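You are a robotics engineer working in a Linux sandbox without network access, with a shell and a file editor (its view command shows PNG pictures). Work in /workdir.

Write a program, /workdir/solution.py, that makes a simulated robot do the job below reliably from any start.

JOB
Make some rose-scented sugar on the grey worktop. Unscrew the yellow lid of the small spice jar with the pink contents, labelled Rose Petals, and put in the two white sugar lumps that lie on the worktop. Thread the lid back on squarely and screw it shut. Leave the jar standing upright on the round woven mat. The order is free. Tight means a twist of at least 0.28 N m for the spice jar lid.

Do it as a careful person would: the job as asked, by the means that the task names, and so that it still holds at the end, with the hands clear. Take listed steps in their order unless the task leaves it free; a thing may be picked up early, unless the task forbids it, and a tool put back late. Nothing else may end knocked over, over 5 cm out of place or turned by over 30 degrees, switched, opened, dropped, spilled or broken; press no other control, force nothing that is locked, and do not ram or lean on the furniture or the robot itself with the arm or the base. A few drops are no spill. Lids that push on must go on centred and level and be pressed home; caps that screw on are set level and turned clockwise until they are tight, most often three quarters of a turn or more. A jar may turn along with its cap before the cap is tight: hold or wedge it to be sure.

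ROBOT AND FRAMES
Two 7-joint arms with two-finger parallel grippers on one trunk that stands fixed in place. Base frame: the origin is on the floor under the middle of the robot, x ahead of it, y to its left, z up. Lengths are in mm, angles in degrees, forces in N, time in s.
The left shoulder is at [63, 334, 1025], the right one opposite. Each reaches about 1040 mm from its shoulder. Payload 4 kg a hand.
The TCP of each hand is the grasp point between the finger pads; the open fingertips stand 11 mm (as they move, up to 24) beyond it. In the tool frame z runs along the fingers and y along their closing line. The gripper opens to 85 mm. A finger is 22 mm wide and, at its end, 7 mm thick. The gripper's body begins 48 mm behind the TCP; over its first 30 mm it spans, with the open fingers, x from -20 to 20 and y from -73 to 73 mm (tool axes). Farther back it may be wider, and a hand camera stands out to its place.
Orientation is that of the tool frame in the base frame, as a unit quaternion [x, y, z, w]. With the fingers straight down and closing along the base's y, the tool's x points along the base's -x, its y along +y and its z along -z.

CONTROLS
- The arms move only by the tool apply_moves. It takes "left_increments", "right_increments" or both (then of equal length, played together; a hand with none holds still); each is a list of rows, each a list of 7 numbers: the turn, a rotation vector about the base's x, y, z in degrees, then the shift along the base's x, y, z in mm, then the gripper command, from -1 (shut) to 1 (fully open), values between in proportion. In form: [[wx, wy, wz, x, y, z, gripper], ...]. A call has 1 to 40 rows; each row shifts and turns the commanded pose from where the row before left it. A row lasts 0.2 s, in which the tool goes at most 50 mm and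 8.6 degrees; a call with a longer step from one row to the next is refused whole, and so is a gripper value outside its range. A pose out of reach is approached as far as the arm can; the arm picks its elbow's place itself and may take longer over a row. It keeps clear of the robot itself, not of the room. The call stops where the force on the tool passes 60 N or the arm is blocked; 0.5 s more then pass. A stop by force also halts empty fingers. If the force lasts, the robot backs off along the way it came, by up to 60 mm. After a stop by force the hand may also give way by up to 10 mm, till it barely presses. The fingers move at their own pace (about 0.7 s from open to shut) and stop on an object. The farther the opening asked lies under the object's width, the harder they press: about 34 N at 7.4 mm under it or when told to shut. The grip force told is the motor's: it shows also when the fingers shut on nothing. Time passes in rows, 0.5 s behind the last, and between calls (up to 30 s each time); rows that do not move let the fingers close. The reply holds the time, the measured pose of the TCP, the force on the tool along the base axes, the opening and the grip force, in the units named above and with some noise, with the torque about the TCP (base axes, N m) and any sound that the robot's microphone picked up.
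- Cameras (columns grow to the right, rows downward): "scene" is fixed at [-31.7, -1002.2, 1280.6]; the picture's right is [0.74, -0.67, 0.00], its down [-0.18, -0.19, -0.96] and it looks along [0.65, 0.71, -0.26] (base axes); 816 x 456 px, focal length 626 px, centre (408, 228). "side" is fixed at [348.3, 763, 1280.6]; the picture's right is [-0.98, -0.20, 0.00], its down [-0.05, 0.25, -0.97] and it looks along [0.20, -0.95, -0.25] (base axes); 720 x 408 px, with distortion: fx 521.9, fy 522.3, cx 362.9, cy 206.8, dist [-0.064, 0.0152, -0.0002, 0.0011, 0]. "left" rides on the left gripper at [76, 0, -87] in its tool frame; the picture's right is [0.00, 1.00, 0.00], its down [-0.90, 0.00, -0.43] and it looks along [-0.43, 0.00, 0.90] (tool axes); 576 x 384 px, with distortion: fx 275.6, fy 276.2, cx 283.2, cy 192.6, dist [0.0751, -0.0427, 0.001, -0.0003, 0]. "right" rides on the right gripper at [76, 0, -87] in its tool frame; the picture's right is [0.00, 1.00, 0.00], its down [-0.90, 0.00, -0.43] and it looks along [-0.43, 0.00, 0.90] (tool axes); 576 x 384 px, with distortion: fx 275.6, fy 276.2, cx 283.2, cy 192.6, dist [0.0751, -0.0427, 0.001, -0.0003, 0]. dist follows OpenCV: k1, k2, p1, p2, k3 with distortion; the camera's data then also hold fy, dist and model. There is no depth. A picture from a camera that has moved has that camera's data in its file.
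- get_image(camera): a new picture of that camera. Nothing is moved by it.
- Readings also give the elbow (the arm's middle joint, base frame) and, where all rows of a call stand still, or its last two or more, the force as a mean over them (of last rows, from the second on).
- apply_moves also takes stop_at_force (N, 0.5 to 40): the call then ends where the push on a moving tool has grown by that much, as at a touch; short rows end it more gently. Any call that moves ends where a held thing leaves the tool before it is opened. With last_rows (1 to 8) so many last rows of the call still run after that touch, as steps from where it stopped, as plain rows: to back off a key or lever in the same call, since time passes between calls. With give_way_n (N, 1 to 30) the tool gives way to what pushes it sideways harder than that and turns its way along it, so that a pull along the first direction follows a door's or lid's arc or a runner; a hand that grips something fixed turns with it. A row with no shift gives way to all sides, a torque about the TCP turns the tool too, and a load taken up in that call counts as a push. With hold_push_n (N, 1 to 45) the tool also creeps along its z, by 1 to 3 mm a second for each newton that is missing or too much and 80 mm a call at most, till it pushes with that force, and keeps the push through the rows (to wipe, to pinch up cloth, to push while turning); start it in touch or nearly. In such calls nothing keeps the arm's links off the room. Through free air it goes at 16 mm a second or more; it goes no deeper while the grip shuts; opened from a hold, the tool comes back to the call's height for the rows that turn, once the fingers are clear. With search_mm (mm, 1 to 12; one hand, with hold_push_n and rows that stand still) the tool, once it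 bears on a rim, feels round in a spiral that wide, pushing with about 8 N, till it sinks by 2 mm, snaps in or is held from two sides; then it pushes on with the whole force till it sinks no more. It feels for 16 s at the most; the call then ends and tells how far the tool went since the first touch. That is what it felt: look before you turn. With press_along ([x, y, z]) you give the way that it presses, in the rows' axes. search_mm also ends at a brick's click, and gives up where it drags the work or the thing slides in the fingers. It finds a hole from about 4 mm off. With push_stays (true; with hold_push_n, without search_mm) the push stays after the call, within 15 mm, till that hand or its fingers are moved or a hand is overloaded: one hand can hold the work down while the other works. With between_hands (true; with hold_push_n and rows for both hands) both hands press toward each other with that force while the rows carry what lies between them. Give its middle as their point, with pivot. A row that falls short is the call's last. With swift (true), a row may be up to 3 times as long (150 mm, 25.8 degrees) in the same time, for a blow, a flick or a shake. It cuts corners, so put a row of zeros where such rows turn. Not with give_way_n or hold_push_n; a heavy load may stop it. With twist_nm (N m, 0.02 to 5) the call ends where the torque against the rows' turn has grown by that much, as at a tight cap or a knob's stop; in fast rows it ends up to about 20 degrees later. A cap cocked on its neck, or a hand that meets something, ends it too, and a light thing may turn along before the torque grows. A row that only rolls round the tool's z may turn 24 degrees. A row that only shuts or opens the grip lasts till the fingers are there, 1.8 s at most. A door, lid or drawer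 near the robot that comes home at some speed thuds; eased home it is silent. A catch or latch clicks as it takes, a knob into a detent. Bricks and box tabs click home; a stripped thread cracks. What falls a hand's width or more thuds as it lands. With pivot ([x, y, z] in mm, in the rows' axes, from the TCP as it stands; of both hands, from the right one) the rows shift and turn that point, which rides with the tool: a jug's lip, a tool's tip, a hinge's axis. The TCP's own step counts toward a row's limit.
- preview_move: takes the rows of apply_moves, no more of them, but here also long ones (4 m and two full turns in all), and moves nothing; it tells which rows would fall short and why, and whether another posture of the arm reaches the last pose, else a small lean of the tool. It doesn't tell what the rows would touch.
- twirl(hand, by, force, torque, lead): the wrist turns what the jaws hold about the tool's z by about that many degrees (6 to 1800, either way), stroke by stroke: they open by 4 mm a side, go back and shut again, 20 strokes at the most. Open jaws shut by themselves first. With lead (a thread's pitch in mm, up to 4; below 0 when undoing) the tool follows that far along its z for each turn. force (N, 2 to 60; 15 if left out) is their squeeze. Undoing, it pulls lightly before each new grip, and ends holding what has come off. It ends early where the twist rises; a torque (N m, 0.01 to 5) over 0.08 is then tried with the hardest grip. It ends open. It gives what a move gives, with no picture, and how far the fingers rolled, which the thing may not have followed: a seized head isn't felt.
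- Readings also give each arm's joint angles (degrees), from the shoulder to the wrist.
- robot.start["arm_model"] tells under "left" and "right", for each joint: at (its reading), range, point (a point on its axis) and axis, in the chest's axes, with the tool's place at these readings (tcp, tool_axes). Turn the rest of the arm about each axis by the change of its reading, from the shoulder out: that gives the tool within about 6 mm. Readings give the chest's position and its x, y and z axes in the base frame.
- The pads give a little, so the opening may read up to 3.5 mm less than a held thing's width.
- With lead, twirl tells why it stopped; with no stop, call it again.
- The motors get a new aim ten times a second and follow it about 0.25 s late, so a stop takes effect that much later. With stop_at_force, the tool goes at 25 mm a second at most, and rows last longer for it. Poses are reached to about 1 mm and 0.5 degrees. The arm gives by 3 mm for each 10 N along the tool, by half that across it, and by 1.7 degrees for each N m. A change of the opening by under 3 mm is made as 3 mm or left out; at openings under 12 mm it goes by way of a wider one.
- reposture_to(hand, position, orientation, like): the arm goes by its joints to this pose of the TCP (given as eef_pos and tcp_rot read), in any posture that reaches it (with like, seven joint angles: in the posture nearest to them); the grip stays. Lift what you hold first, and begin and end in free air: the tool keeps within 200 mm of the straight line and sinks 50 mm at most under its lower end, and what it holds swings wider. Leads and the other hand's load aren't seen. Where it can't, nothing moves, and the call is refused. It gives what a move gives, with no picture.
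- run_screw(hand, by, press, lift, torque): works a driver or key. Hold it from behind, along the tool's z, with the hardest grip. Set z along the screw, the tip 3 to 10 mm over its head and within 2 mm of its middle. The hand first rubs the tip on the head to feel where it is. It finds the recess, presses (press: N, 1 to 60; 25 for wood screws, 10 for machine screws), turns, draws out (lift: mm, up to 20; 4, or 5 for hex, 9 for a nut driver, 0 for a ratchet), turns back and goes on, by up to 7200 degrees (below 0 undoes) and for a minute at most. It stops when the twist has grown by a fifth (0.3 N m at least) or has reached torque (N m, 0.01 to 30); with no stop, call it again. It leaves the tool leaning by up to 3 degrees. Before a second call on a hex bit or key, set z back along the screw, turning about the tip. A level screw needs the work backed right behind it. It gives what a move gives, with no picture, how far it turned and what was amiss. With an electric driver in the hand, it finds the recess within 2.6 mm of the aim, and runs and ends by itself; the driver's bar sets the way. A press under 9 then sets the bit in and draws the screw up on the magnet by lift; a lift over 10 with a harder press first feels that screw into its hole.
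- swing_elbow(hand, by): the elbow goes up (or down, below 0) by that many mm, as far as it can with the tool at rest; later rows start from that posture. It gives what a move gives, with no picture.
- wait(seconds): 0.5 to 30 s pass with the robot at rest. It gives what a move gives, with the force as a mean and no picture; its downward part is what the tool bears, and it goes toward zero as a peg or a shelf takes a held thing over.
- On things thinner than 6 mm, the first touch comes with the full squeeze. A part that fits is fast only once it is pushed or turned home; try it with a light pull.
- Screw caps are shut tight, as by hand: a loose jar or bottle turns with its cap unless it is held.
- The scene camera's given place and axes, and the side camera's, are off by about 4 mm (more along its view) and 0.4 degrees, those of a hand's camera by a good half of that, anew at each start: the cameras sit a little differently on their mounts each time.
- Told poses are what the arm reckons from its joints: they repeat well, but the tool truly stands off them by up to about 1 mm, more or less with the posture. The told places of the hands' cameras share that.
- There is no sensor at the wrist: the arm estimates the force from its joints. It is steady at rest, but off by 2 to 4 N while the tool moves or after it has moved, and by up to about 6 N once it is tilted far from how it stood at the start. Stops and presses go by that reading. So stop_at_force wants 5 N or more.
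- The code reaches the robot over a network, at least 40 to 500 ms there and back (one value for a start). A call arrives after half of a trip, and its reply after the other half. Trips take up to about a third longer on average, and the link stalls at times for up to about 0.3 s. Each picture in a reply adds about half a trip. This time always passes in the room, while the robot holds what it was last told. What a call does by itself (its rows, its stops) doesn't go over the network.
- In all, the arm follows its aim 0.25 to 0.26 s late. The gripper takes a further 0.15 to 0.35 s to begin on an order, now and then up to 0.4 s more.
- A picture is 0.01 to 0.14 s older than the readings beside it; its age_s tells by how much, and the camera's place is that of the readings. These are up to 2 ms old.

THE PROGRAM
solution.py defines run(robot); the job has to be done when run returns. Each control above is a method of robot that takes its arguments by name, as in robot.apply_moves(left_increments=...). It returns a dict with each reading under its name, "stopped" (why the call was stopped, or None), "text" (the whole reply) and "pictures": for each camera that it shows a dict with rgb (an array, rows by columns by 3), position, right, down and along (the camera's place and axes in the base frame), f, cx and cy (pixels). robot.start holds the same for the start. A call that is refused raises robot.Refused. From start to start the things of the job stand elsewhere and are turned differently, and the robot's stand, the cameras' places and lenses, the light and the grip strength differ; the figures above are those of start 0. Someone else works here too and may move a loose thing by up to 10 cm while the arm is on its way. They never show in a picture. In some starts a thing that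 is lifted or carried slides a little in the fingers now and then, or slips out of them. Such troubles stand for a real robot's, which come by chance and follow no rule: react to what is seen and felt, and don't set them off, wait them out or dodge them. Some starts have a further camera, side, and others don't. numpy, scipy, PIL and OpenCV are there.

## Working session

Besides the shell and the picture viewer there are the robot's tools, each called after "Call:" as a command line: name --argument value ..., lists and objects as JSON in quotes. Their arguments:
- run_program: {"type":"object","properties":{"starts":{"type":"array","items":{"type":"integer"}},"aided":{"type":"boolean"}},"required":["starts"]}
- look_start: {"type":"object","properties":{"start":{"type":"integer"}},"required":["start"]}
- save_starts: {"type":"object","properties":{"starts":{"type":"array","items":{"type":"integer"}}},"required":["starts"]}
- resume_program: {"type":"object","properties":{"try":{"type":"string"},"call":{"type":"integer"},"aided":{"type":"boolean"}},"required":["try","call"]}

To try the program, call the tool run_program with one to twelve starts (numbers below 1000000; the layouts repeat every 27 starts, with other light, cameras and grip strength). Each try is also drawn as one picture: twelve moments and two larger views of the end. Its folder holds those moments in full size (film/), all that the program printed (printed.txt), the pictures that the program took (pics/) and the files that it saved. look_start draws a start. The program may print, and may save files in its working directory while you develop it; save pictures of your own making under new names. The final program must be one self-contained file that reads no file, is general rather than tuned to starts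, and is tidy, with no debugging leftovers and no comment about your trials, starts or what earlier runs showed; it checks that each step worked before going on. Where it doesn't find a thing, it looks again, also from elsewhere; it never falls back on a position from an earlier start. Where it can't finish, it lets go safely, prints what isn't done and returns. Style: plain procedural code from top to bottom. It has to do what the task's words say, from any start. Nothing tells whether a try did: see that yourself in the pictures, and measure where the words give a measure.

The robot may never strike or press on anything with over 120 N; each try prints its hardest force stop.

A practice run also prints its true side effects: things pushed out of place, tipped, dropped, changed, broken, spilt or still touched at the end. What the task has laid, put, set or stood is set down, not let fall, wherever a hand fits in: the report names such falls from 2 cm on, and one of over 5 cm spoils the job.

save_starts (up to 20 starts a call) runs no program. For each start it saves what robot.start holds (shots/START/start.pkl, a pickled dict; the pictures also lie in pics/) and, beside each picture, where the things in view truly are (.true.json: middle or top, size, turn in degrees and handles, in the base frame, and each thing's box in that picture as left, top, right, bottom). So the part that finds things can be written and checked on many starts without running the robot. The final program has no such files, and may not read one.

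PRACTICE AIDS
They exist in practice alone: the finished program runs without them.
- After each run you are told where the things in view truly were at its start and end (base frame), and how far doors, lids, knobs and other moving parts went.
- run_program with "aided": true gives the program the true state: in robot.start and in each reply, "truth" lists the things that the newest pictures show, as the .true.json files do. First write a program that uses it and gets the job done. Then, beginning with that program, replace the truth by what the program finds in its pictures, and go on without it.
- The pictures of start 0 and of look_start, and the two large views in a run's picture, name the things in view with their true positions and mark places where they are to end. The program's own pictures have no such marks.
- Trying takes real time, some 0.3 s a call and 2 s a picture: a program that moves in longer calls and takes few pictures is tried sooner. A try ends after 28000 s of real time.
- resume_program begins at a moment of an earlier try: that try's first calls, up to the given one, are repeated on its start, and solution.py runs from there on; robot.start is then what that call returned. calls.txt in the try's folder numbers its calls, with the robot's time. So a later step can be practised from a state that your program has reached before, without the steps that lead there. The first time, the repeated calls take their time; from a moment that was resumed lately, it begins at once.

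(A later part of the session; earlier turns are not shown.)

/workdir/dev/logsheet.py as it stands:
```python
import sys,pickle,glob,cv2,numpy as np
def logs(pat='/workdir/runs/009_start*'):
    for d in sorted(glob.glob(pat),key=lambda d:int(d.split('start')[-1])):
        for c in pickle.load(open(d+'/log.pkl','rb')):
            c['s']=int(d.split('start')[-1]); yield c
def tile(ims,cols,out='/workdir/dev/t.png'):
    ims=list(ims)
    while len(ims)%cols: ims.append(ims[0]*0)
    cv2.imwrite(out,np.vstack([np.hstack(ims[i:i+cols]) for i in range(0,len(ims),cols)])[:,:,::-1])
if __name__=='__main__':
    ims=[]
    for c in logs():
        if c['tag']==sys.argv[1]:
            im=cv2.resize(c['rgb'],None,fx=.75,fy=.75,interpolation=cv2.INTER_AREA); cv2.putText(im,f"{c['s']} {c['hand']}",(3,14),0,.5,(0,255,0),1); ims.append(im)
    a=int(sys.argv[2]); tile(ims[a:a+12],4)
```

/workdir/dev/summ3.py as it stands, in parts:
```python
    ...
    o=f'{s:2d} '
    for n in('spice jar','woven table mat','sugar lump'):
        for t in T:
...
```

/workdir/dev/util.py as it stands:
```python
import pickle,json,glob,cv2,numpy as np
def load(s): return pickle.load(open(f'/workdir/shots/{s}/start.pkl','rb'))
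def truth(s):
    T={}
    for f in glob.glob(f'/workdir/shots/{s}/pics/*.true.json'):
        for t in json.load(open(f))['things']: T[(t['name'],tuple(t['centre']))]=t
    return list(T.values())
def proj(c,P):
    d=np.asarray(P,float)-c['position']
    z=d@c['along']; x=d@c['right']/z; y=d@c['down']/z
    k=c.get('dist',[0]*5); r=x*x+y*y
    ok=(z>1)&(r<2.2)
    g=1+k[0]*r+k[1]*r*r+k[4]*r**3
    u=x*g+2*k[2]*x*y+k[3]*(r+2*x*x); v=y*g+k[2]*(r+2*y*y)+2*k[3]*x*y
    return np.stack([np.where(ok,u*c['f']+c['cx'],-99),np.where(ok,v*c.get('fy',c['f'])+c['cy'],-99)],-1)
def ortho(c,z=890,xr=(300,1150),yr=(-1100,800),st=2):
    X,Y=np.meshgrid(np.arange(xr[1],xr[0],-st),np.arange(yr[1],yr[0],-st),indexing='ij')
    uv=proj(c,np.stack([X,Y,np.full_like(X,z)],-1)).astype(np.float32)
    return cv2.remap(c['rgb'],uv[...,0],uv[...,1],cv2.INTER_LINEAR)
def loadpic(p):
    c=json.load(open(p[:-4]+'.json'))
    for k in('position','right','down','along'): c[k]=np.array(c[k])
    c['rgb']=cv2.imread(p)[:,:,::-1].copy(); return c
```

View /workdir/dev/t.png

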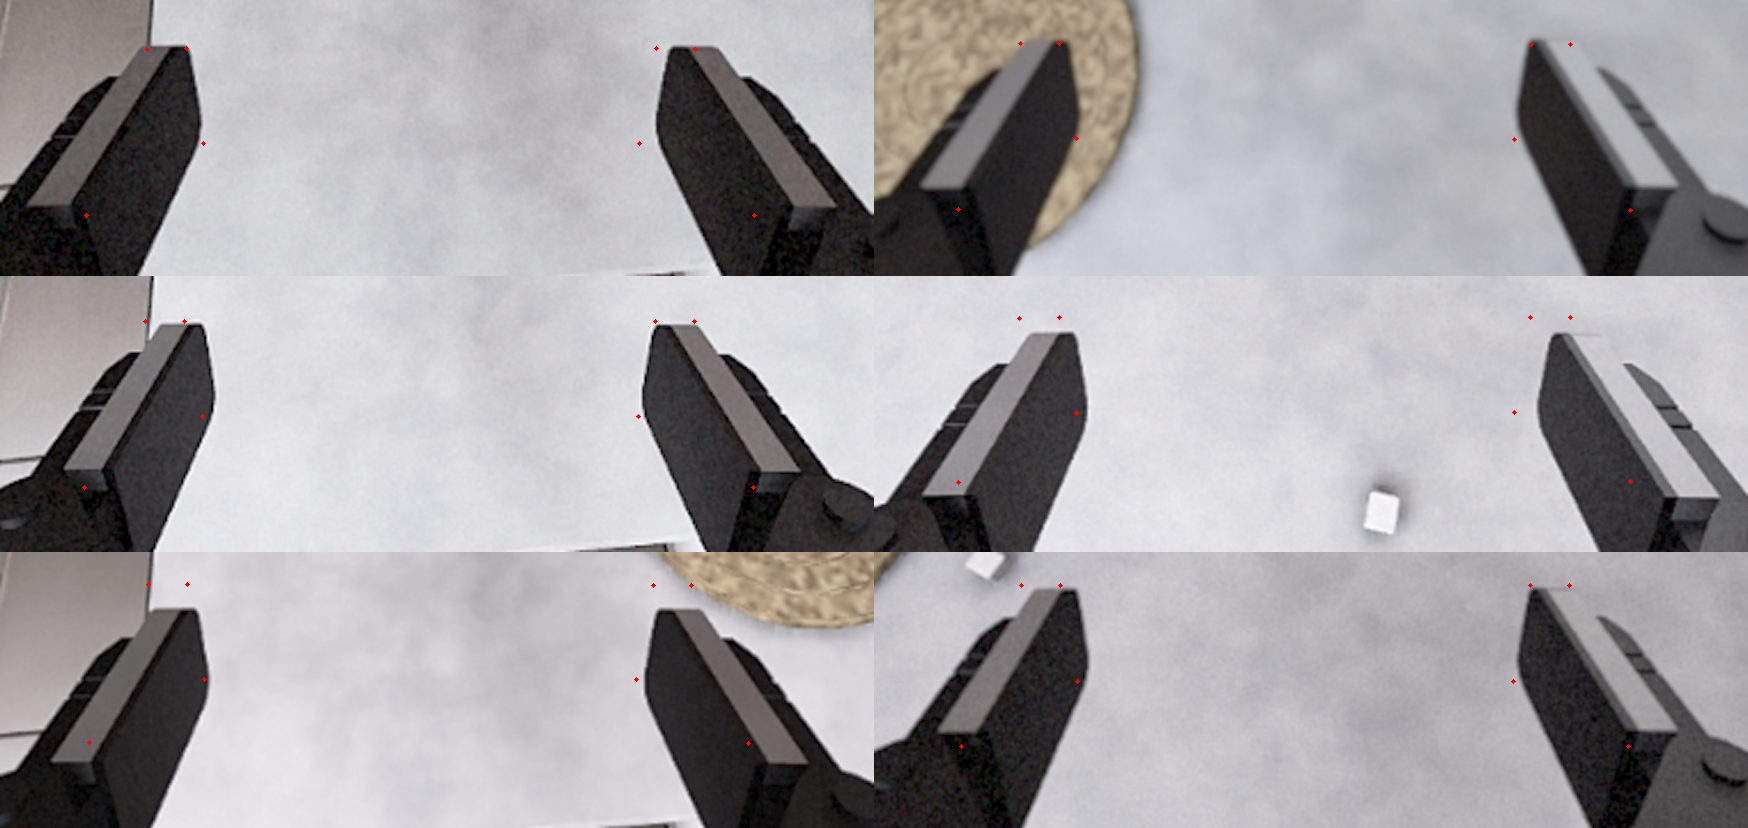

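```bash
cd /workdir/dev && cat > per.py <<'E'
import cv2
import numpy as np
from scipy import ndimage
from scipy.spatial.transform import Rotation

TOP = 890.0
MAT_RADIUS, MAT_HEIGHT = 112.0, 8.0
JAR_RADIUS, RIM_HEIGHT, SHUT_HEIGHT = 24.0, 90.0, 93.0
LID_RADIUS, LID_HEIGHT = 21.0, 15.0
LUMP_HALF, LUMP_HEIGHT = 8.5, 15.0
UP = np.array([0.0, 0.0, 1.0])

def project(cam, points):
    d = np.asarray(points, float) - cam["position"]
    depth = np.maximum(d @ cam["along"], 1e-3)
    x, y = d @ cam["right"] / depth, d @ cam["down"] / depth
    k1, k2, p1, p2, k3 = cam.get("dist", np.zeros(5))
    r2 = np.minimum(x * x + y * y, 2.0)
    gain = 1 + r2 * (k1 + r2 * (k2 + r2 * k3))
    u = x * (gain + 2 * p1 * y) + p2 * (r2 + 2 * x * x)
    v = y * (gain + 2 * p2 * x) + p1 * (r2 + 2 * y * y)
    pixels = np.stack([u * cam["f"] + cam["cx"], v * cam.get("fy", cam["f"]) + cam["cy"]], -1)
    return np.where(r2[..., None] < 2.0, pixels, -99.0)

def on_plane(cam, pixel, z):
    matrix = np.array([[cam["f"], 0, cam["cx"]], [0, cam.get("fy", cam["f"]), cam["cy"]], [0, 0, 1]])
    x, y = cv2.undistortPoints(np.array([[pixel]], float), matrix, np.array(cam.get("dist", np.zeros(5)))).ravel()
    ray = x * cam["right"] + y * cam["down"] + cam["along"]
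    return cam["position"] + ray * (z - cam["position"][2]) / min(ray[2], -0.01)

def sample(image, pixels):
    return ndimage.map_coordinates(image, [pixels[..., 1], pixels[..., 0]], np.float32, order=1, cval=np.nan)

def fit_edges(cam, feature, points, outward, span):
    normals = project(cam, points + outward) - project(cam, points)
    lengths = np.linalg.norm(normals, axis=-1, keepdims=True) + 1e-6
    shift, span = np.zeros(3), np.array(span, float)
    while True:
        axes = [np.linspace(-s, s, 9 if s else 1) for s in span]
        shifts = shift + np.stack(np.meshgrid(*axes), -1).reshape(-1, 3)
        pixels = project(cam, points + shifts[:, None])
        across = normals / lengths * max(1.0, np.median(lengths) * span.max() / 4)
        steps = np.nan_to_num(sample(feature, pixels - across) - sample(feature, pixels + across))
        best = np.argmax((np.sign(steps) * np.abs(steps) ** 0.7).sum(1))
        shift, span = shifts[best], span / 2.5
        if span.max() < 0.25:
            return shift, steps[best]

def pad_outline(width,tip=11.0,corner=9.0,side=11.0):
    points, outward = [], []
    for s in (-1, 1):
        y = s * width / 2
        points += [[x, y, tip] for x in np.linspace(-5, 6, 10)]
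        points += [[-side, y, tip - z] for z in np.linspace(12, 34, 10)]
        points += [[corner, y + s * d, tip] for d in np.linspace(1, 5, 10)]
        outward += [[0, -s, 0]] * 20 + [[1, 0, 0]] * 10
    return np.array(points),np.array(outward)
E
cat > cal.py <<'E'
from util import *
from logsheet import *
from per import *
import sys
C=[]
for s in range(40):
    st=load(s)
    for h in('left','right'):
        c=dict(st['pictures'][h]); c.update(s=s,hand=h,tcp=np.array(st[h+'_eef_pos']),R=Rotation.from_quat(st[h+'_tcp_rot']).as_matrix(),width=st[h+'_width'],tag='start'); C.append(c)
C+=[c for c in logs() if c['tag'] in('survey','jar_far','lump_far')]
def cal(c,**k):
    p,o=pad_outline(85.2,**k)
    sh,stp=fit_edges(c,-c['rgb'].mean(2),c['tcp']+p@c['R'].T,o@c['R'].T,(7,7,7))
    return -c['R'].T@sh,stp
if __name__=='__main__':
    np.set_printoptions(suppress=True,precision=2)
    for corner in(8,8.5,9,9.5,10,11):
        r=[cal(c,corner=corner) for c in C if c['tag']=='survey']
        print(corner,np.mean([x[1].mean() for x in r]),np.mean([x[0] for x in r],0))
    r=[cal(c) for c in C]
    a=np.array([x[0] for x in r[:80]]); print(np.median(a,0),a.mean(0),a.std(0))
    told=np.array([c['R'].T@(c['position']-c['tcp']) for c in C[:80]]); print('told',told.mean(0),told.std(0),'corrected',(told+a).std(0))
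    for s in(0,2,4,5,9,10,12,13):
        for h in('left','right'):
            print(s,h,*[x[0] for c,x in zip(C,r) if c['s']==s and c['hand']==h])
E
time python cal.py
```

```text
8 112.228065 [-1.33 -0.12  0.71]
8.5 115.01754 [-1.1  -0.12  0.95]
9 110.57247 [-0.87 -0.13  1.13]
9.5 100.238014 [-0.66 -0.09  1.36]
10 86.924095 [-0.41 -0.09  1.41]
11 80.59882 [-0.07 -0.03  1.25]
[-0.31  0.12  0.74] [-0.4   0.    0.72] [1.71 1.38 2.38]
told [ 75.65  -0.06 -86.93] [0.79 0.67 0.38] corrected [1.59 1.31 2.41]
0 left [-1.47 -0.53  3.15] [-4.1  -1.34  1.81] [-3.96 -1.15  2.69]
0 right [ 0.   -0.7  -2.28] [-1.38 -0.59 -2.52] [-1.02 -0.19 -2.77] [-1.62 -0.12 -3.23]
2 left [-1.4  -0.17  4.31] [-0.66  2.88  4.5 ] [-0.42  3.05  2.99]
2 right [-1.23  0.11  3.09] [0.07 2.02 3.49] [0.78 1.81 3.1 ] [-0.4   1.64  2.99]
4 left [-2.72  0.42  3.67] [-5.07  0.94  3.27] [-5.39  1.45  2.9 ]
4 right [-0.87  1.06  3.95] [-1.76  1.64  3.35] [-0.15  2.02  2.19] [-1.78  0.87  3.62]
5 left [ 2.98 -0.8  -3.13] [ 1.16 -1.67 -4.  ] [  5.87   1.17 -10.21]
5 right [ 0.42 -2.45  2.34] [-0.14 -3.22  1.93] [-0.32 -2.88  1.45] [ 7.46 -7.71 -9.26]
9 left [ 0.74 -1.22 -0.39] [ 2.67 -1.25  0.6 ] [ 3.53 -0.78 -0.46]
9 right [-0.82 -1.65 -4.66] [ 0.72 -1.57 -3.55] [ 0.75 -1.74 -3.6 ] [ 0.79 -1.28 -5.08]
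10 left [-2.16  1.94  5.01] [-2.83 -0.43  4.99] [-2.86 -0.47  4.81] [-3.92 -1.67  8.12] [0.21 1.31 1.21]
10 right [-1.16  2.45 -2.34] [-1.54  1.44 -2.62]
12 left [-3.38 -3.08  1.74] [-1.85 -4.43  2.31] [-1.38 -5.29  1.6 ]
12 right [1.22 0.59 1.  ] [ 2.54 -0.16  1.25] [ 2.8  -0.8   1.41] [ 2.02 -0.82  0.71]
13 left [ 1.64 -1.05 -0.48] [-1.08 -2.27 -1.82] [-5.43 -2.58  4.48]
13 right [ 2.38 -0.    0.87] [ 1.18 -0.17  0.12] [ 1.72 -0.89  0.04] [ 0.46 -0.06  0.41]
real	0m7.025s
user	0m6.336s
sys	0m0.714s
```

```bash
cd /workdir/dev && cat > cal2.py <<'E'
from cal import *
np.set_printoptions(suppress=True,precision=2)
for s in(0,2,4):
    for h in('left','right'):
        for c in C:
            if c['s']==s and c['hand']==h:
                t=c['R'].T@(c['position']-c['tcp']); a=cal(c,corner=8.5)[0]
                print(s,h,c['tag'],t,'along',np.round(c['R'].T@c['along']*100,2),'corr',t+a,c['width'],c['age_s'])
E
python cal2.py
```

```text
0 left start [ 74.7  -0.9 -87.5] along [-43.09   0.15  90.24] corr [ 72.95  -1.43 -84.53] 85.2 0.043
0 left survey [ 77.18   0.21 -86.33] along [-42.96  -0.    90.3 ] corr [ 72.78  -1.12 -84.52] 85.2 0.033
0 left lump_far [ 76.93  -0.24 -87.27] along [-42.78   0.12  90.38] corr [ 72.64  -1.4  -84.74] 85.2 0.038
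0 right start [ 74.9    0.13 -86.4 ] along [-43.13   0.02  90.22] corr [ 74.62  -0.58 -88.85] 85.2 0.045
0 right survey [ 76.12   0.36 -86.3 ] along [-42.98  -0.15  90.29] corr [ 74.68  -0.24 -89.14] 85.2 0.02
0 right jar_far [ 75.65  -0.12 -86.13] along [-42.91  -0.13  90.32] corr [ 74.52  -0.21 -89.19] 85.2 0.038
0 right lump_far [ 77.23  -0.7  -85.4 ] along [-43.46   0.23  90.07] corr [ 75.22  -0.82 -88.75] 85.2 0.032
2 left start [ 76.    1.6 -87.4] along [-42.99   0.02  90.28] corr [ 74.38   1.43 -83.37] 85.3 0.021
2 left survey [ 75.48  -1.34 -87.55] along [-43.18  -0.11  90.21] corr [ 74.58   1.65 -83.08] 85.3 0.046
2 left lump_far [ 75.11  -1.41 -85.96] along [-43.07  -0.08  90.24] corr [ 74.63   1.65 -83.14] 85.3 0.031
2 right start [ 76.    0.8 -86.6] along [-42.96   0.06  90.31] corr [ 74.49   0.91 -83.76] 85.3 0.026
2 right survey [ 74.77  -0.96 -87.11] along [-42.98  -0.09  90.29] corr [ 74.62   1.06 -83.89] 85.3 0.019
2 right jar_far [ 73.92  -0.89 -86.79] along [-42.84   0.    90.36] corr [ 74.39   0.94 -83.86] 85.3 0.035
2 right lump_far [ 75.39  -0.71 -86.36] along [-43.17   0.01  90.21] corr [ 74.64   0.9  -83.55] 85.3 0.03
4 left start [ 74.33   0.4  -87.25] along [-42.89  -0.17  90.34] corr [ 71.42   0.82 -83.7 ] 85.3 0.117
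4 left survey [ 76.74  -0.24 -86.59] along [-43.08  -0.06  90.24] corr [ 71.48   0.71 -83.36] 85.3 0.107
4 left lump_far [ 77.1   -0.91 -86.18] along [-43.     0.15  90.29] corr [ 71.47   0.46 -83.57] 85.3 0.109
4 right start [ 75.1    0.38 -86.6 ] along [-42.97   0.    90.3 ] corr [ 73.94   1.43 -82.99] 85.3 0.116
4 right survey [ 75.93  -0.48 -86.24] along [-43.05   0.15  90.25] corr [ 74.01   1.16 -82.97] 85.3 0.128
4 right jar_far [ 74.44  -0.81 -85.11] along [-42.95   0.2   90.31] corr [ 73.97   1.13 -83.09] 85.3 0.127
4 right lump_far [ 76.35   0.62 -86.28] along [-43.13  -0.08  90.22] corr [ 74.52   1.47 -82.55] 85.3 0.113
```

```bash
cd /workdir/dev
cat > acc.py <<'E'
from cal import *
np.set_printoptions(suppress=True,precision=2)
NOM=np.array([75.75,0,-86.9]); AX=np.array([[0,1,0],[-.9028,0,-.43],[-.43,0,.9028]])
L=list(logs()); M={}
for c in L:
    k=(c['s'],c['hand'])
    if k not in M:
        d=dict(c); d['rgb']=np.max([x['rgb'] for x in C if (x['s'],x['hand'])==k and x['tag'] in('start','survey')],0)
        d['position']=c['tcp']+c['R']@NOM; d['right'],d['down'],d['along']=AX@c['R'].T
        M[k]=cal(d,corner=8.5)[0]
def camA(c):
    d=dict(c); off=AX@M[c['s'],c['hand']]; d['position']=c['position']+off@np.array([c['right'],c['down'],c['along']]); return d
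def camB(c):
    d=dict(c); d['position']=c['tcp']+c['R']@(NOM+M[c['s'],c['hand']]); d['right'],d['down'],d['along']=AX@c['R'].T; return d
def cyl(cam,top,r,h):
    a=np.radians(np.arange(0,360,7.5)); n=np.stack([np.cos(a),np.sin(a),0*a],1); p=top+r*n
    p[((cam['position']-p)*n).sum(1)>0,2]-=h; return p,n
def box(t):
    R=Rotation.from_euler('z',t['yaw'],degrees=True).as_matrix(); P=[];N=[]
    for ax in(0,1):
        for s in(-1,1):
            for u in np.linspace(-6,6,7):
                p=np.zeros(3);n=np.zeros(3);p[ax]=s*t['size'][ax]/2;p[1-ax]=u;n[ax]=s;P.append(p);N.append(n)
    return np.array([*t['centre'][:2],905])+np.array(P)@R.T,np.array(N)@R.T
if __name__=='__main__':
  for tag in('survey','jar_far','jar_near','lump_far','lump_near'):
    for name,f in(('told',dict),('A',camA),('B',camB)):
        E=[]
        for c in L:
            if c['tag']!=tag: continue
            cam=f(c); im=c['rgb'].astype(np.float32)
            if 'lump' not in tag:
                t=[t for t in c['truth'] if t['name']=='spice jar']
                if not t or project(cam,[*t[0]['centre'][:2],983])[1]<20: continue
                sh,_=fit_edges(cam,im[...,:2].mean(2)-im[...,2],*cyl(cam,np.array([*t[0]['centre'][:2],983]),21,19),(6,6,0))
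            else:
                t=min([t for t in c['truth'] if t['name']=='sugar lump'],key=lambda t:np.linalg.norm(t['centre']-c['tcp']))
                sh,_=fit_edges(cam,im.mean(2),*box(t),(5,5,0))
            y=c['R'][:,1]; E.append([sh@np.cross(y,-UP),sh@y])
        E=np.array(E); print(tag,name,len(E),E.mean(0),E.std(0),abs(E).max(0))
E
python acc.py
```

```text
survey told 6 [1.17 0.64] [3.23 2.62] [5.86 4.65]
survey A 5 [-0.85 -1.14] [3.13 1.61] [4.65 3.36]
survey B 5 [-0.42 -0.66] [2.58 1.47] [3.6  3.26]
jar_far told 12 [ 0.13 -0.41] [2.35 2.09] [4.6 3.5]
jar_far A 12 [-0.42 -0.53] [1.59 1.23] [3.31 2.76]
jar_far B 12 [-0.11 -0.51] [1.01 0.94] [2.77 1.96]
jar_near told 12 [-0.22 -0.12] [2.04 1.88] [3.21 3.39]
jar_near A 12 [-0.48 -0.28] [1.22 1.1 ] [2.89 2.68]
jar_near B 12 [ 0.07 -0.24] [0.83 0.85] [1.75 1.6 ]
lump_far told 24 [ 0.92 -0.28] [1.99 2.08] [5.17 5.06]
lump_far A 24 [ 0.34 -0.48] [1.2  1.01] [2.7  2.47]
lump_far B 24 [ 0.22 -0.39] [0.82 0.71] [1.96 2.39]
lump_near told 24 [ 0.74 -0.1 ] [1.87 1.99] [3.88 4.77]
lump_near A 24 [ 0.48 -0.34] [1.03 0.89] [2.16 2.26]
lump_near B 24 [ 0.33 -0.36] [0.64 0.57] [1.75 1.85]
```

```bash
cd /workdir/dev
cat > det.py <<'E'
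from per import *
CELL=4.0
GRID=np.stack(np.meshgrid(np.arange(150,1250,CELL),np.arange(-1000,1000,CELL),[TOP],indexing='ij'),-1)[:,:,0]
def prepare(cam):
    rgb=cam['rgb'].astype(np.float32)+2
    grey=rgb.mean(2)
    plain=(np.ptp(rgb,axis=2)<0.3*grey)&(grey>np.median(grey))
    white=np.median(rgb[plain],axis=0)
    r,g,b=np.moveaxis(cv2.GaussianBlur(rgb/white,(0,0),0.7),2,0)
    cam['grey']=(r+g+b)/3
    cam['warm']=(r+g)/2-b
    hue,sat,val=np.moveaxis(cv2.cvtColor(np.dstack([r,g,b]),cv2.COLOR_RGB2HSV),2,0)
    cam['hsv']=np.dstack([hue,sat,val])
    cam['yellow']=(hue>33)&(hue<66)&(sat>np.interp(hue,[38,50],[0.72,0.4]))&(val>0.25)
    cam['straw']=(hue>24)&(hue<48)&(sat>0.3)&(sat<0.72)&(val>0.2)
    cam['pink']=(hue>310)&(hue<359)&(sat>0.3)&(val>0.15)
    cam['green']=(hue>66)&(hue<150)&(sat>0.3)&(val>0.06)
    slope=ndimage.gaussian_gradient_magnitude(np.log(cam['grey']),1.0)
    smooth=ndimage.binary_erosion((slope<0.028)&(sat<0.25)&(val>0.3),iterations=2)
    labels,_=ndimage.label(smooth)
    sizes=np.bincount(labels.ravel(),smooth.ravel())
    cam['bare']=ndimage.binary_dilation((sizes>0.4*sizes.max())[labels],iterations=3)
    cam['sat']=sat
    return cam
E
cat > v1.py <<'E'
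from acc import *
from det import *
ims=[]
for c in L:
    if c['tag']==sys.argv[1]:
        c=prepare(camB(c)); im=c['rgb'].copy()
        im[c['bare']]=im[c['bare']]*[.6,.8,1]
        for k,col in(('straw',(255,128,0)),('yellow',(255,255,0)),('pink',(255,0,255)),('green',(0,255,0))): im[c[k]]=col
        im=cv2.resize(im,None,fx=.75,fy=.75,interpolation=cv2.INTER_AREA); cv2.putText(im,f"{c['s']} {c['hand']}",(3,14),0,.5,(0,255,0),1); ims.append(im)
a=int(sys.argv[2]); tile(ims[a:a+16],4)
E
python v1.py survey 8
```

```text
(no output)
```

View /workdir/dev/t.png

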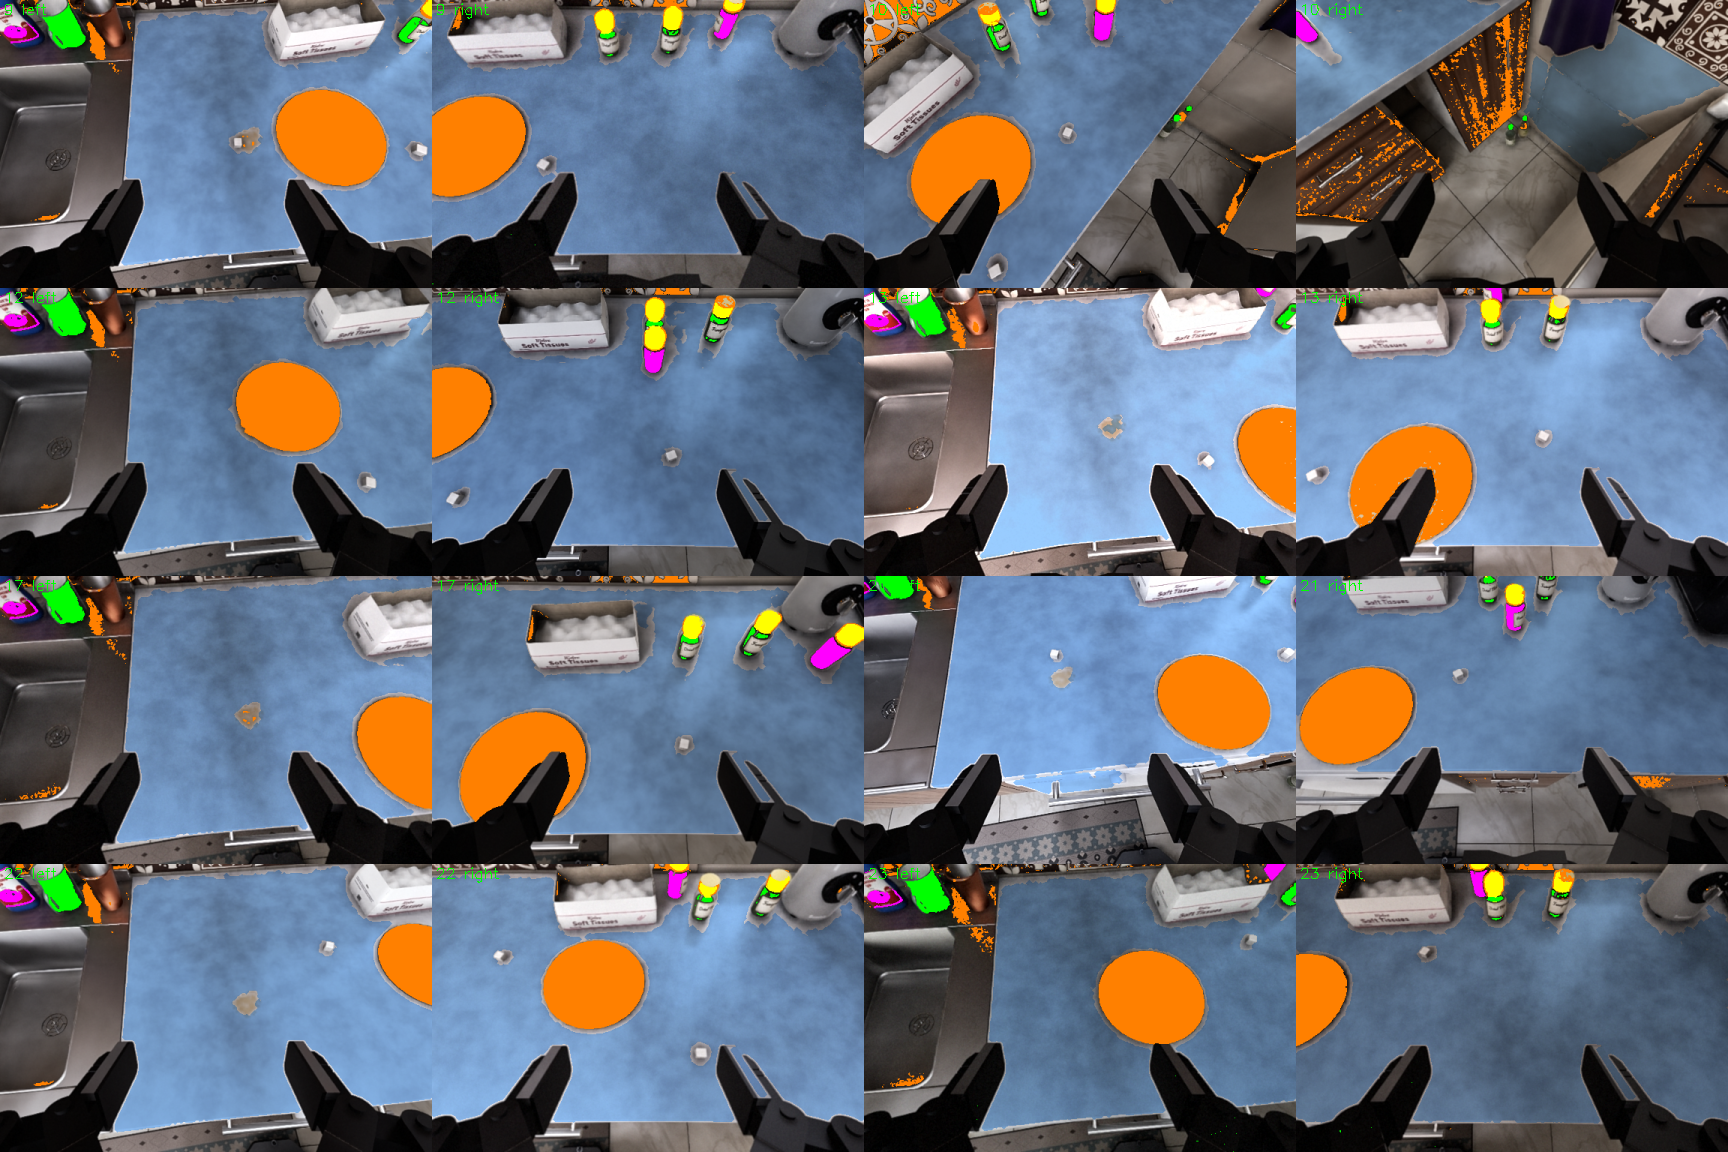

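```bash
cd /workdir/dev && cat >> det.py <<'E'

def from_above(cam,image,points):
    pixels=project(cam,points).astype(np.float32)
    return cv2.remap(image.astype(np.float32),pixels,None,cv2.INTER_LINEAR)
def disc(radius):
    n=int(np.ceil(radius)); k=(np.hypot(*np.mgrid[-n:n+1,-n:n+1])<=radius).astype(np.float32); return k/k.sum()
def peaks(score,size,least):
    found=np.argwhere((score==ndimage.maximum_filter(score,size))&(score>least))
    return sorted(map(tuple,found),key=lambda i:-score[i])
def heading(a):
    a=np.radians(a); return np.stack([np.cos(a),np.sin(a),0*a],-1)
ROUND=heading(np.arange(0,360,7.5))
def fit_lid(cam,top,span,height=19):
    points=top+LID_RADIUS*ROUND
    points[((cam['position']-points)*ROUND).sum(1)>0,2]-=height
    shift,steps=fit_edges(cam,cam['warm'],points,ROUND,(span,span,0))
    return top+shift,np.mean(steps>0.05)
def find_jars(cam,floor=TOP):
    lids=cv2.GaussianBlur(from_above(cam,cam['yellow'],GRID+(floor-TOP+SHUT_HEIGHT-10)*UP),(0,0),3)
    out=[]
    for i in peaks(lids,9,0.4)[:8]:
        top,q=fit_lid(cam,GRID[i]+(floor-TOP+SHUT_HEIGHT)*UP,16)
        facing=ROUND[ROUND@(cam['position']-top)>0]
        body=project(cam,top+20*facing-np.arange(36,86,4)[:,None,None]*UP)
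        pink,green=(np.nan_to_num(sample(cam[k].astype(np.float32),body)).mean() for k in('pink','green'))
        out.append((top,lids[i],q,pink,green))
    return out
def find_mat(cams):
    straw=np.max([from_above(c,c['straw'],GRID+MAT_HEIGHT*UP) for c in cams],0)
    bare=np.max([from_above(c,c['bare'],GRID) for c in cams],0)
    inner,outer=(cv2.filter2D(straw-bare,-1,disc(r/CELL)) for r in(MAT_RADIUS,MAT_RADIUS*1.25))
    score=2*inner-1.5625*outer
    i=np.unravel_index(score.argmax(),score.shape); return GRID[i],score[i]
def side_kernel(angle):
    p=np.stack(np.mgrid[-12:13,-12:13],-1)*1.25
    u,v=p@heading(angle)[:2]-LUMP_HALF,p@heading(angle+90)[:2]
    k=-u*np.exp(-u*u/(2*1.3**2))*np.clip(7-abs(v),0,1)
    return np.where(k>0,k/k[k>0].sum(),-k/k[k<0].sum()).astype(np.float32)
def find_lumps(cam,centre,reach,floor=TOP,least=0.0):
    steps=np.arange(-reach,reach,1.25)
    points=np.stack(np.meshgrid(centre[0]+steps,centre[1]+steps,[floor+LUMP_HEIGHT],indexing='ij'),-1)[:,:,0]
    grey,sat,ground,seen=np.moveaxis(from_above(cam,np.dstack([cam['grey'],cam['sat'],cam['bare']|cam['straw'],np.ones_like(cam['grey'])]),points),2,0)
    shade=np.log(np.maximum(grey,0.2))
    angles=np.arange(0,90,7.5)
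    scores=np.array([np.prod([np.clip(cv2.filter2D(shade,-1,side_kernel(a+q)),0.004,0.4) for q in(0,90,180,270)],0)**.25 for a in angles])
    mean=lambda im,r:cv2.filter2D(im,-1,disc(r/1.25))
    rough=np.sqrt(np.maximum(mean(shade*shade,5)-mean(shade,5)**2,0))
    ok=(mean(sat,6)<0.2)&(mean(grey,6)>0.6)&(mean(seen,16)>0.995)&(mean(ground,45)>0.3)
    score=(scores.max(0)-rough)*ok
    return [(points[i],angles[scores[(slice(None),*i)].argmax()],score[i],rough[i],mean(ground,45)[i],grey[i]) for i in peaks(score,17,least)[:5]]
E
cat > ev.py <<'E'
from acc import *
from det import *
import time
P=[prepare(camB(c)) for c in L]
TT={s:truth(s) for s in set(c['s'] for c in L)}
def near(s,n,p): 
    t=min([t for t in TT[s] if t['name']==n],key=lambda t:np.hypot(*(t['centre']-p)[:2])); return np.hypot(*(t['centre']-p)[:2]),t
if 'm' in sys.argv[1]:
  for s in TT:
    p,q=find_mat([c for c in P if c['s']==s and c['tag']=='survey']); print(s,'mat',round(near(s,'woven table mat',p)[0],1),q,[round(float(find_mat([c])[1]),2) for c in P if c['s']==s and c['tag']=='survey'])
if 'j' in sys.argv[1]:
  for c in P:
    if 'lump' not in c['tag']: print(c['s'],c['tag'],c['hand'][0],*[np.array([near(c['s'],'spice jar',o[0])[0],*o[1:]]) for o in find_jars(c) if o[3]>0.01 or near(c['s'],'spice jar',o[0])[0]<30])
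if 'l' in sys.argv[1]:
  F=[];G=[]
  for c in P:
    t0=time.time(); ctr=on_plane(c,(288,170),890)
    for o in find_lumps(c,ctr,500 if c['tag']=='survey' else 160,least=0.02):
        d,t=near(c['s'],'sugar lump',o[0]); uv=project(c,o[0]); im=cv2.resize(cv2.getRectSubPix(c['rgb'],(72,72),tuple(uv)),None,fx=2,fy=2)
        cv2.putText(im,'%.2f %.2f %.2f'%o[2:5],(2,12),0,.42,(255,0,0),1);cv2.putText(im,'%d %s %.0f %.0f'%(c['s'],c['tag'][::2],d,(o[1]-t['yaw']+45)%90-45),(2,138),0,.42,(255,0,0),1)
        (G if d<8 else F).append((o[2],im))
  print(len(G),len(F),time.time()-t0)
  tile([x[1] for x in sorted(G,key=lambda x:x[0])[:36]+sorted(F,key=lambda x:-x[0])[:36]],12)
E
time python ev.py mjl
```

```text
0 mat 5.0 1.0892408 [0.83, 1.04]
2 mat 4.5 1.2644451 [0.81, 1.23]
4 mat 6.7 1.303624 [0.47, 1.28]
5 mat 2.2 1.4272437 [1.39, 1.38]
9 mat 1.4 1.3778034 [1.35, 1.16]
10 mat 5.0 1.1694798 [1.17, 0.27]
12 mat 1.0 1.3647313 [1.34, 0.79]
13 mat 1.4 1.1076025 [0.72, 1.08]
17 mat 3.0 1.1134565 [0.89, 1.03]
21 mat 7.8 1.4170798 [1.35, 1.27]
22 mat 6.4 1.4020002 [0.73, 1.37]
23 mat 2.2 1.3680558 [1.34, 0.68]
0 survey l
0 survey r [3.11 0.86 1.   0.3  0.  ]
0 jar_far r [1.33 0.79 1.   0.25 0.  ]
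0 jar_near r [1.56 0.78 1.   0.14 0.  ]
2 survey l
2 survey r [3.38 0.86 1.   0.53 0.  ]
2 jar_far r [0.51 0.79 1.   0.38 0.  ]
2 jar_near r [0.5  0.78 1.   0.17 0.  ]
4 survey l
4 survey r
4 jar_far r [1.52 0.85 1.   0.37 0.  ]
4 jar_near r [1.41 0.83 1.   0.38 0.  ]
5 survey l
5 survey r [0.91 0.76 1.   0.64 0.  ]
5 jar_far r [0.71 0.78 1.   0.   0.  ]
5 jar_near r [0.54 0.81 1.   0.07 0.  ]
9 survey l
9 survey r [3.9  0.63 0.48 0.65 0.  ]
9 jar_far r [2.32 0.8  1.   0.42 0.  ]
9 jar_near r [1.6  0.54 1.   0.48 0.  ]
10 survey l [17.19  0.78  0.48  0.98  0.  ]
10 survey r
10 jar_far l [2.95 0.82 1.   0.52 0.  ]
10 jar_near l [1.85 0.82 1.   0.27 0.  ]
12 survey l
12 survey r [1.43 0.88 1.   0.94 0.  ]
12 jar_far r [0.77 0.8  1.   0.48 0.  ]
12 jar_near r [1.35 0.81 1.   0.07 0.  ]
13 survey l
13 survey r
13 jar_far r [0.27 0.84 1.   0.5  0.  ]
13 jar_near r [0.67 0.81 1.   0.48 0.  ]
17 survey l
17 survey r [4.88 0.88 0.79 0.98 0.  ]
17 jar_far r [1.14 0.82 1.   0.46 0.  ]
17 jar_near r [1.31 0.82 1.   0.23 0.  ]
21 survey l
21 survey r [2.32 0.85 1.   0.5  0.  ]
21 jar_far r [0.71 0.81 1.   0.38 0.  ]
21 jar_near r [0.3  0.81 1.   0.21 0.  ]
22 survey l
22 survey r [3.64 0.49 0.48 0.69 0.  ]
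22 jar_far r [2.09 0.82 1.   0.41 0.  ]
22 jar_near r [1.65 0.81 1.   0.34 0.  ]
23 survey l
23 survey r [2.63 0.41 0.48 0.55 0.  ]
23 jar_far r [0.89 0.83 1.   0.5  0.  ]
23 jar_near r [0.28 0.8  1.   0.33 0.  ]
76 404 0.2817988395690918
real	1m6.307s
user	1m3.513s
sys	0m2.876s
```

View /workdir/dev/t.png

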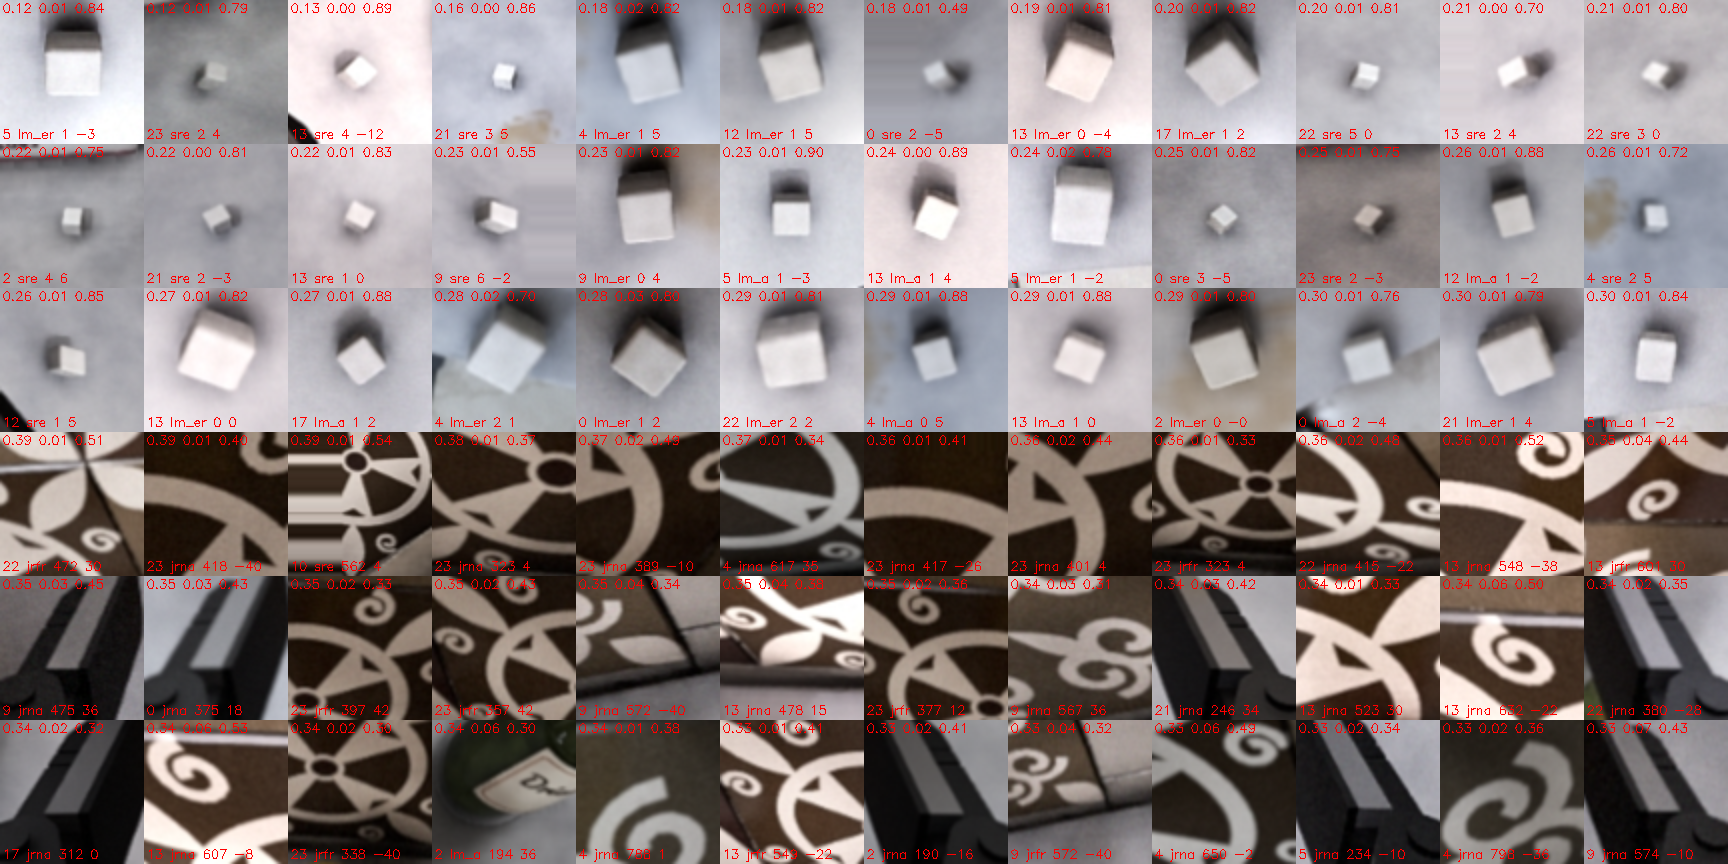

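```bash
cd /workdir/dev && python - <<'E'
s=open('per.py').read()
s=s.replace("def fit_edges(cam, feature, points, outward, span):","def fit_edges(cam, feature, points, outward, span, slack=0.0):")
s=s.replace("np.median(lengths) * span.max() / 4)","np.median(lengths) * max(slack, span.max() / 4))")
s=s.replace("np.argmax((np.sign(steps) * np.abs(steps) ** 0.7).sum(1))","np.argmax(np.sqrt(np.maximum(steps, 0) + 0.01).sum(1))")
open('per.py','w').write(s)
s=open('det.py').read()
s=s[:s.index('def side_kernel')]+'''
def fit_lump(cam,top):
    fits=[]
    for yaw in range(0,90,6):
        outward=heading(yaw+np.repeat([0,90,180,270],6))
        points=top+LUMP_HALF*outward+np.tile(np.linspace(-6.5,6.5,6),4)[:,None]*np.cross(UP,outward)
        shift,steps=fit_edges(cam,cam['grey'],points,outward,(5,5,0),1.2)
        fits.append((top+shift,yaw,np.exp(np.log(np.clip(steps,.005,.5)).mean())))
    return max(fits,key=lambda f:f[2])
def find_lumps(cam,centre,reach,floor=TOP,least=0.0):
    steps=np.arange(-reach,reach,2.0)
    points=np.stack(np.meshgrid(centre[0]+steps,centre[1]+steps,[floor+LUMP_HEIGHT],indexing='ij'),-1)[:,:,0]
    grey,sat,ground=np.moveaxis(from_above(cam,np.dstack([cam['grey'],cam['sat'],cam['bare']]),points),2,0)
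    mean=lambda im,r:cv2.filter2D(im,-1,disc(r/2))
    rough=np.sqrt(np.maximum(mean(grey*grey,5)-mean(grey,5)**2,0))
    ok=(mean(sat,6)<0.2)&(mean(grey,6)>0.6)&(mean(ground,40)>0.3)&(mean(np.float32(grey<0.3),16)<0.25)
    score=(mean(grey,8)-mean(grey,14)-rough)*ok
    out=[]
    for i in peaks(score,11,0.025)[:8]:
        p,yaw,q=fit_lump(cam,points[i])
        if q>least: out.append((p,yaw,q,score[i],mean(ground,40)[i]))
    return out
'''
open('det.py','w').write(s)
E
sed -i "s/'%d %s %.0f %.0f'/'%d %s %.1f %.0f'/" ev.py; time python ev.py l
```

```text
66 512 0.22131919860839844
real	0m30.181s
user	0m29.245s
sys	0m1.266s
```

View /workdir/dev/t.png

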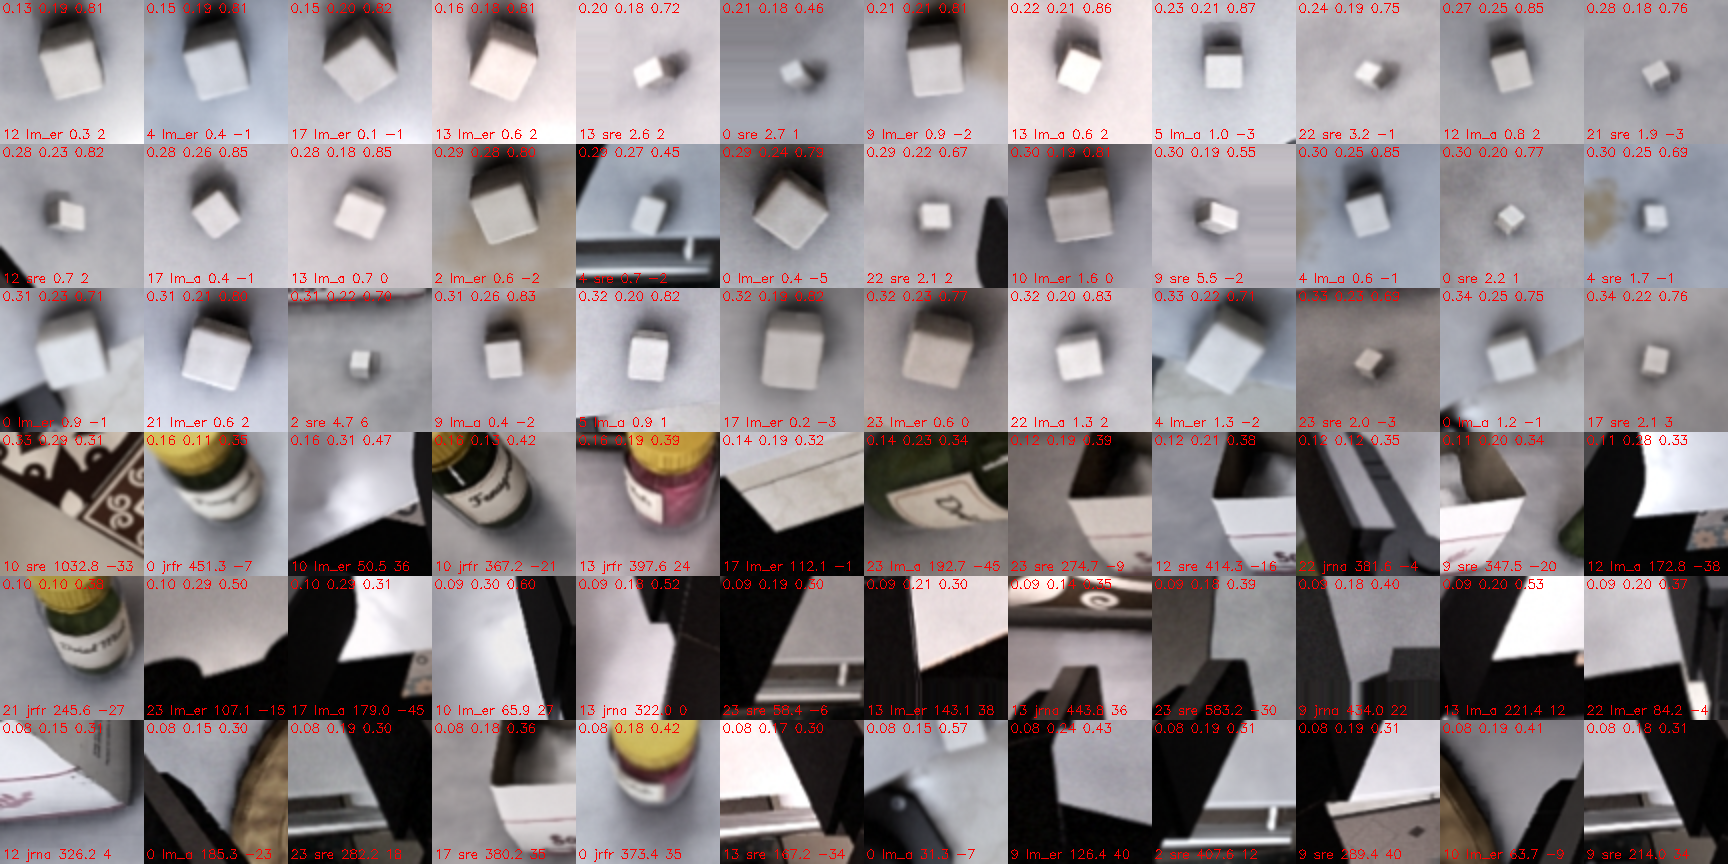

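```bash
cd /workdir/dev && python - <<'E'
s=open('det.py').read()
s=s[:s.index('    rough=')]+'''    around=np.clip(mean(ground,40)*2-0.5,0,1)
    ring=abs(np.hypot(*np.mgrid[-6:7,-6:7])-5.7)<0.5
    score=(ndimage.minimum_filter(grey,footprint=disc(2)>0)-ndimage.percentile_filter(grey,65,footprint=ring))*around*(mean(sat,6)<0.2)*(grey>0.55)
    out=[]
    for i in peaks(cv2.GaussianBlur(score,(0,0),1),11,0.01)[:8]:
        p,yaw,q=fit_lump(cam,points[i])
        if q*around[i]>least: out.append((p,yaw,q*around[i],score[i],mean(ground,40)[i]))
    return out
'''
open('det.py','w').write(s)
E
sed -i 's/least=0.02/least=0.005/;s/\[:36\]/[:12]/g' ev.py; time python ev.py l
```

```text
77 632 0.1940295696258545
real	0m28.996s
user	0m28.082s
sys	0m1.259s
```

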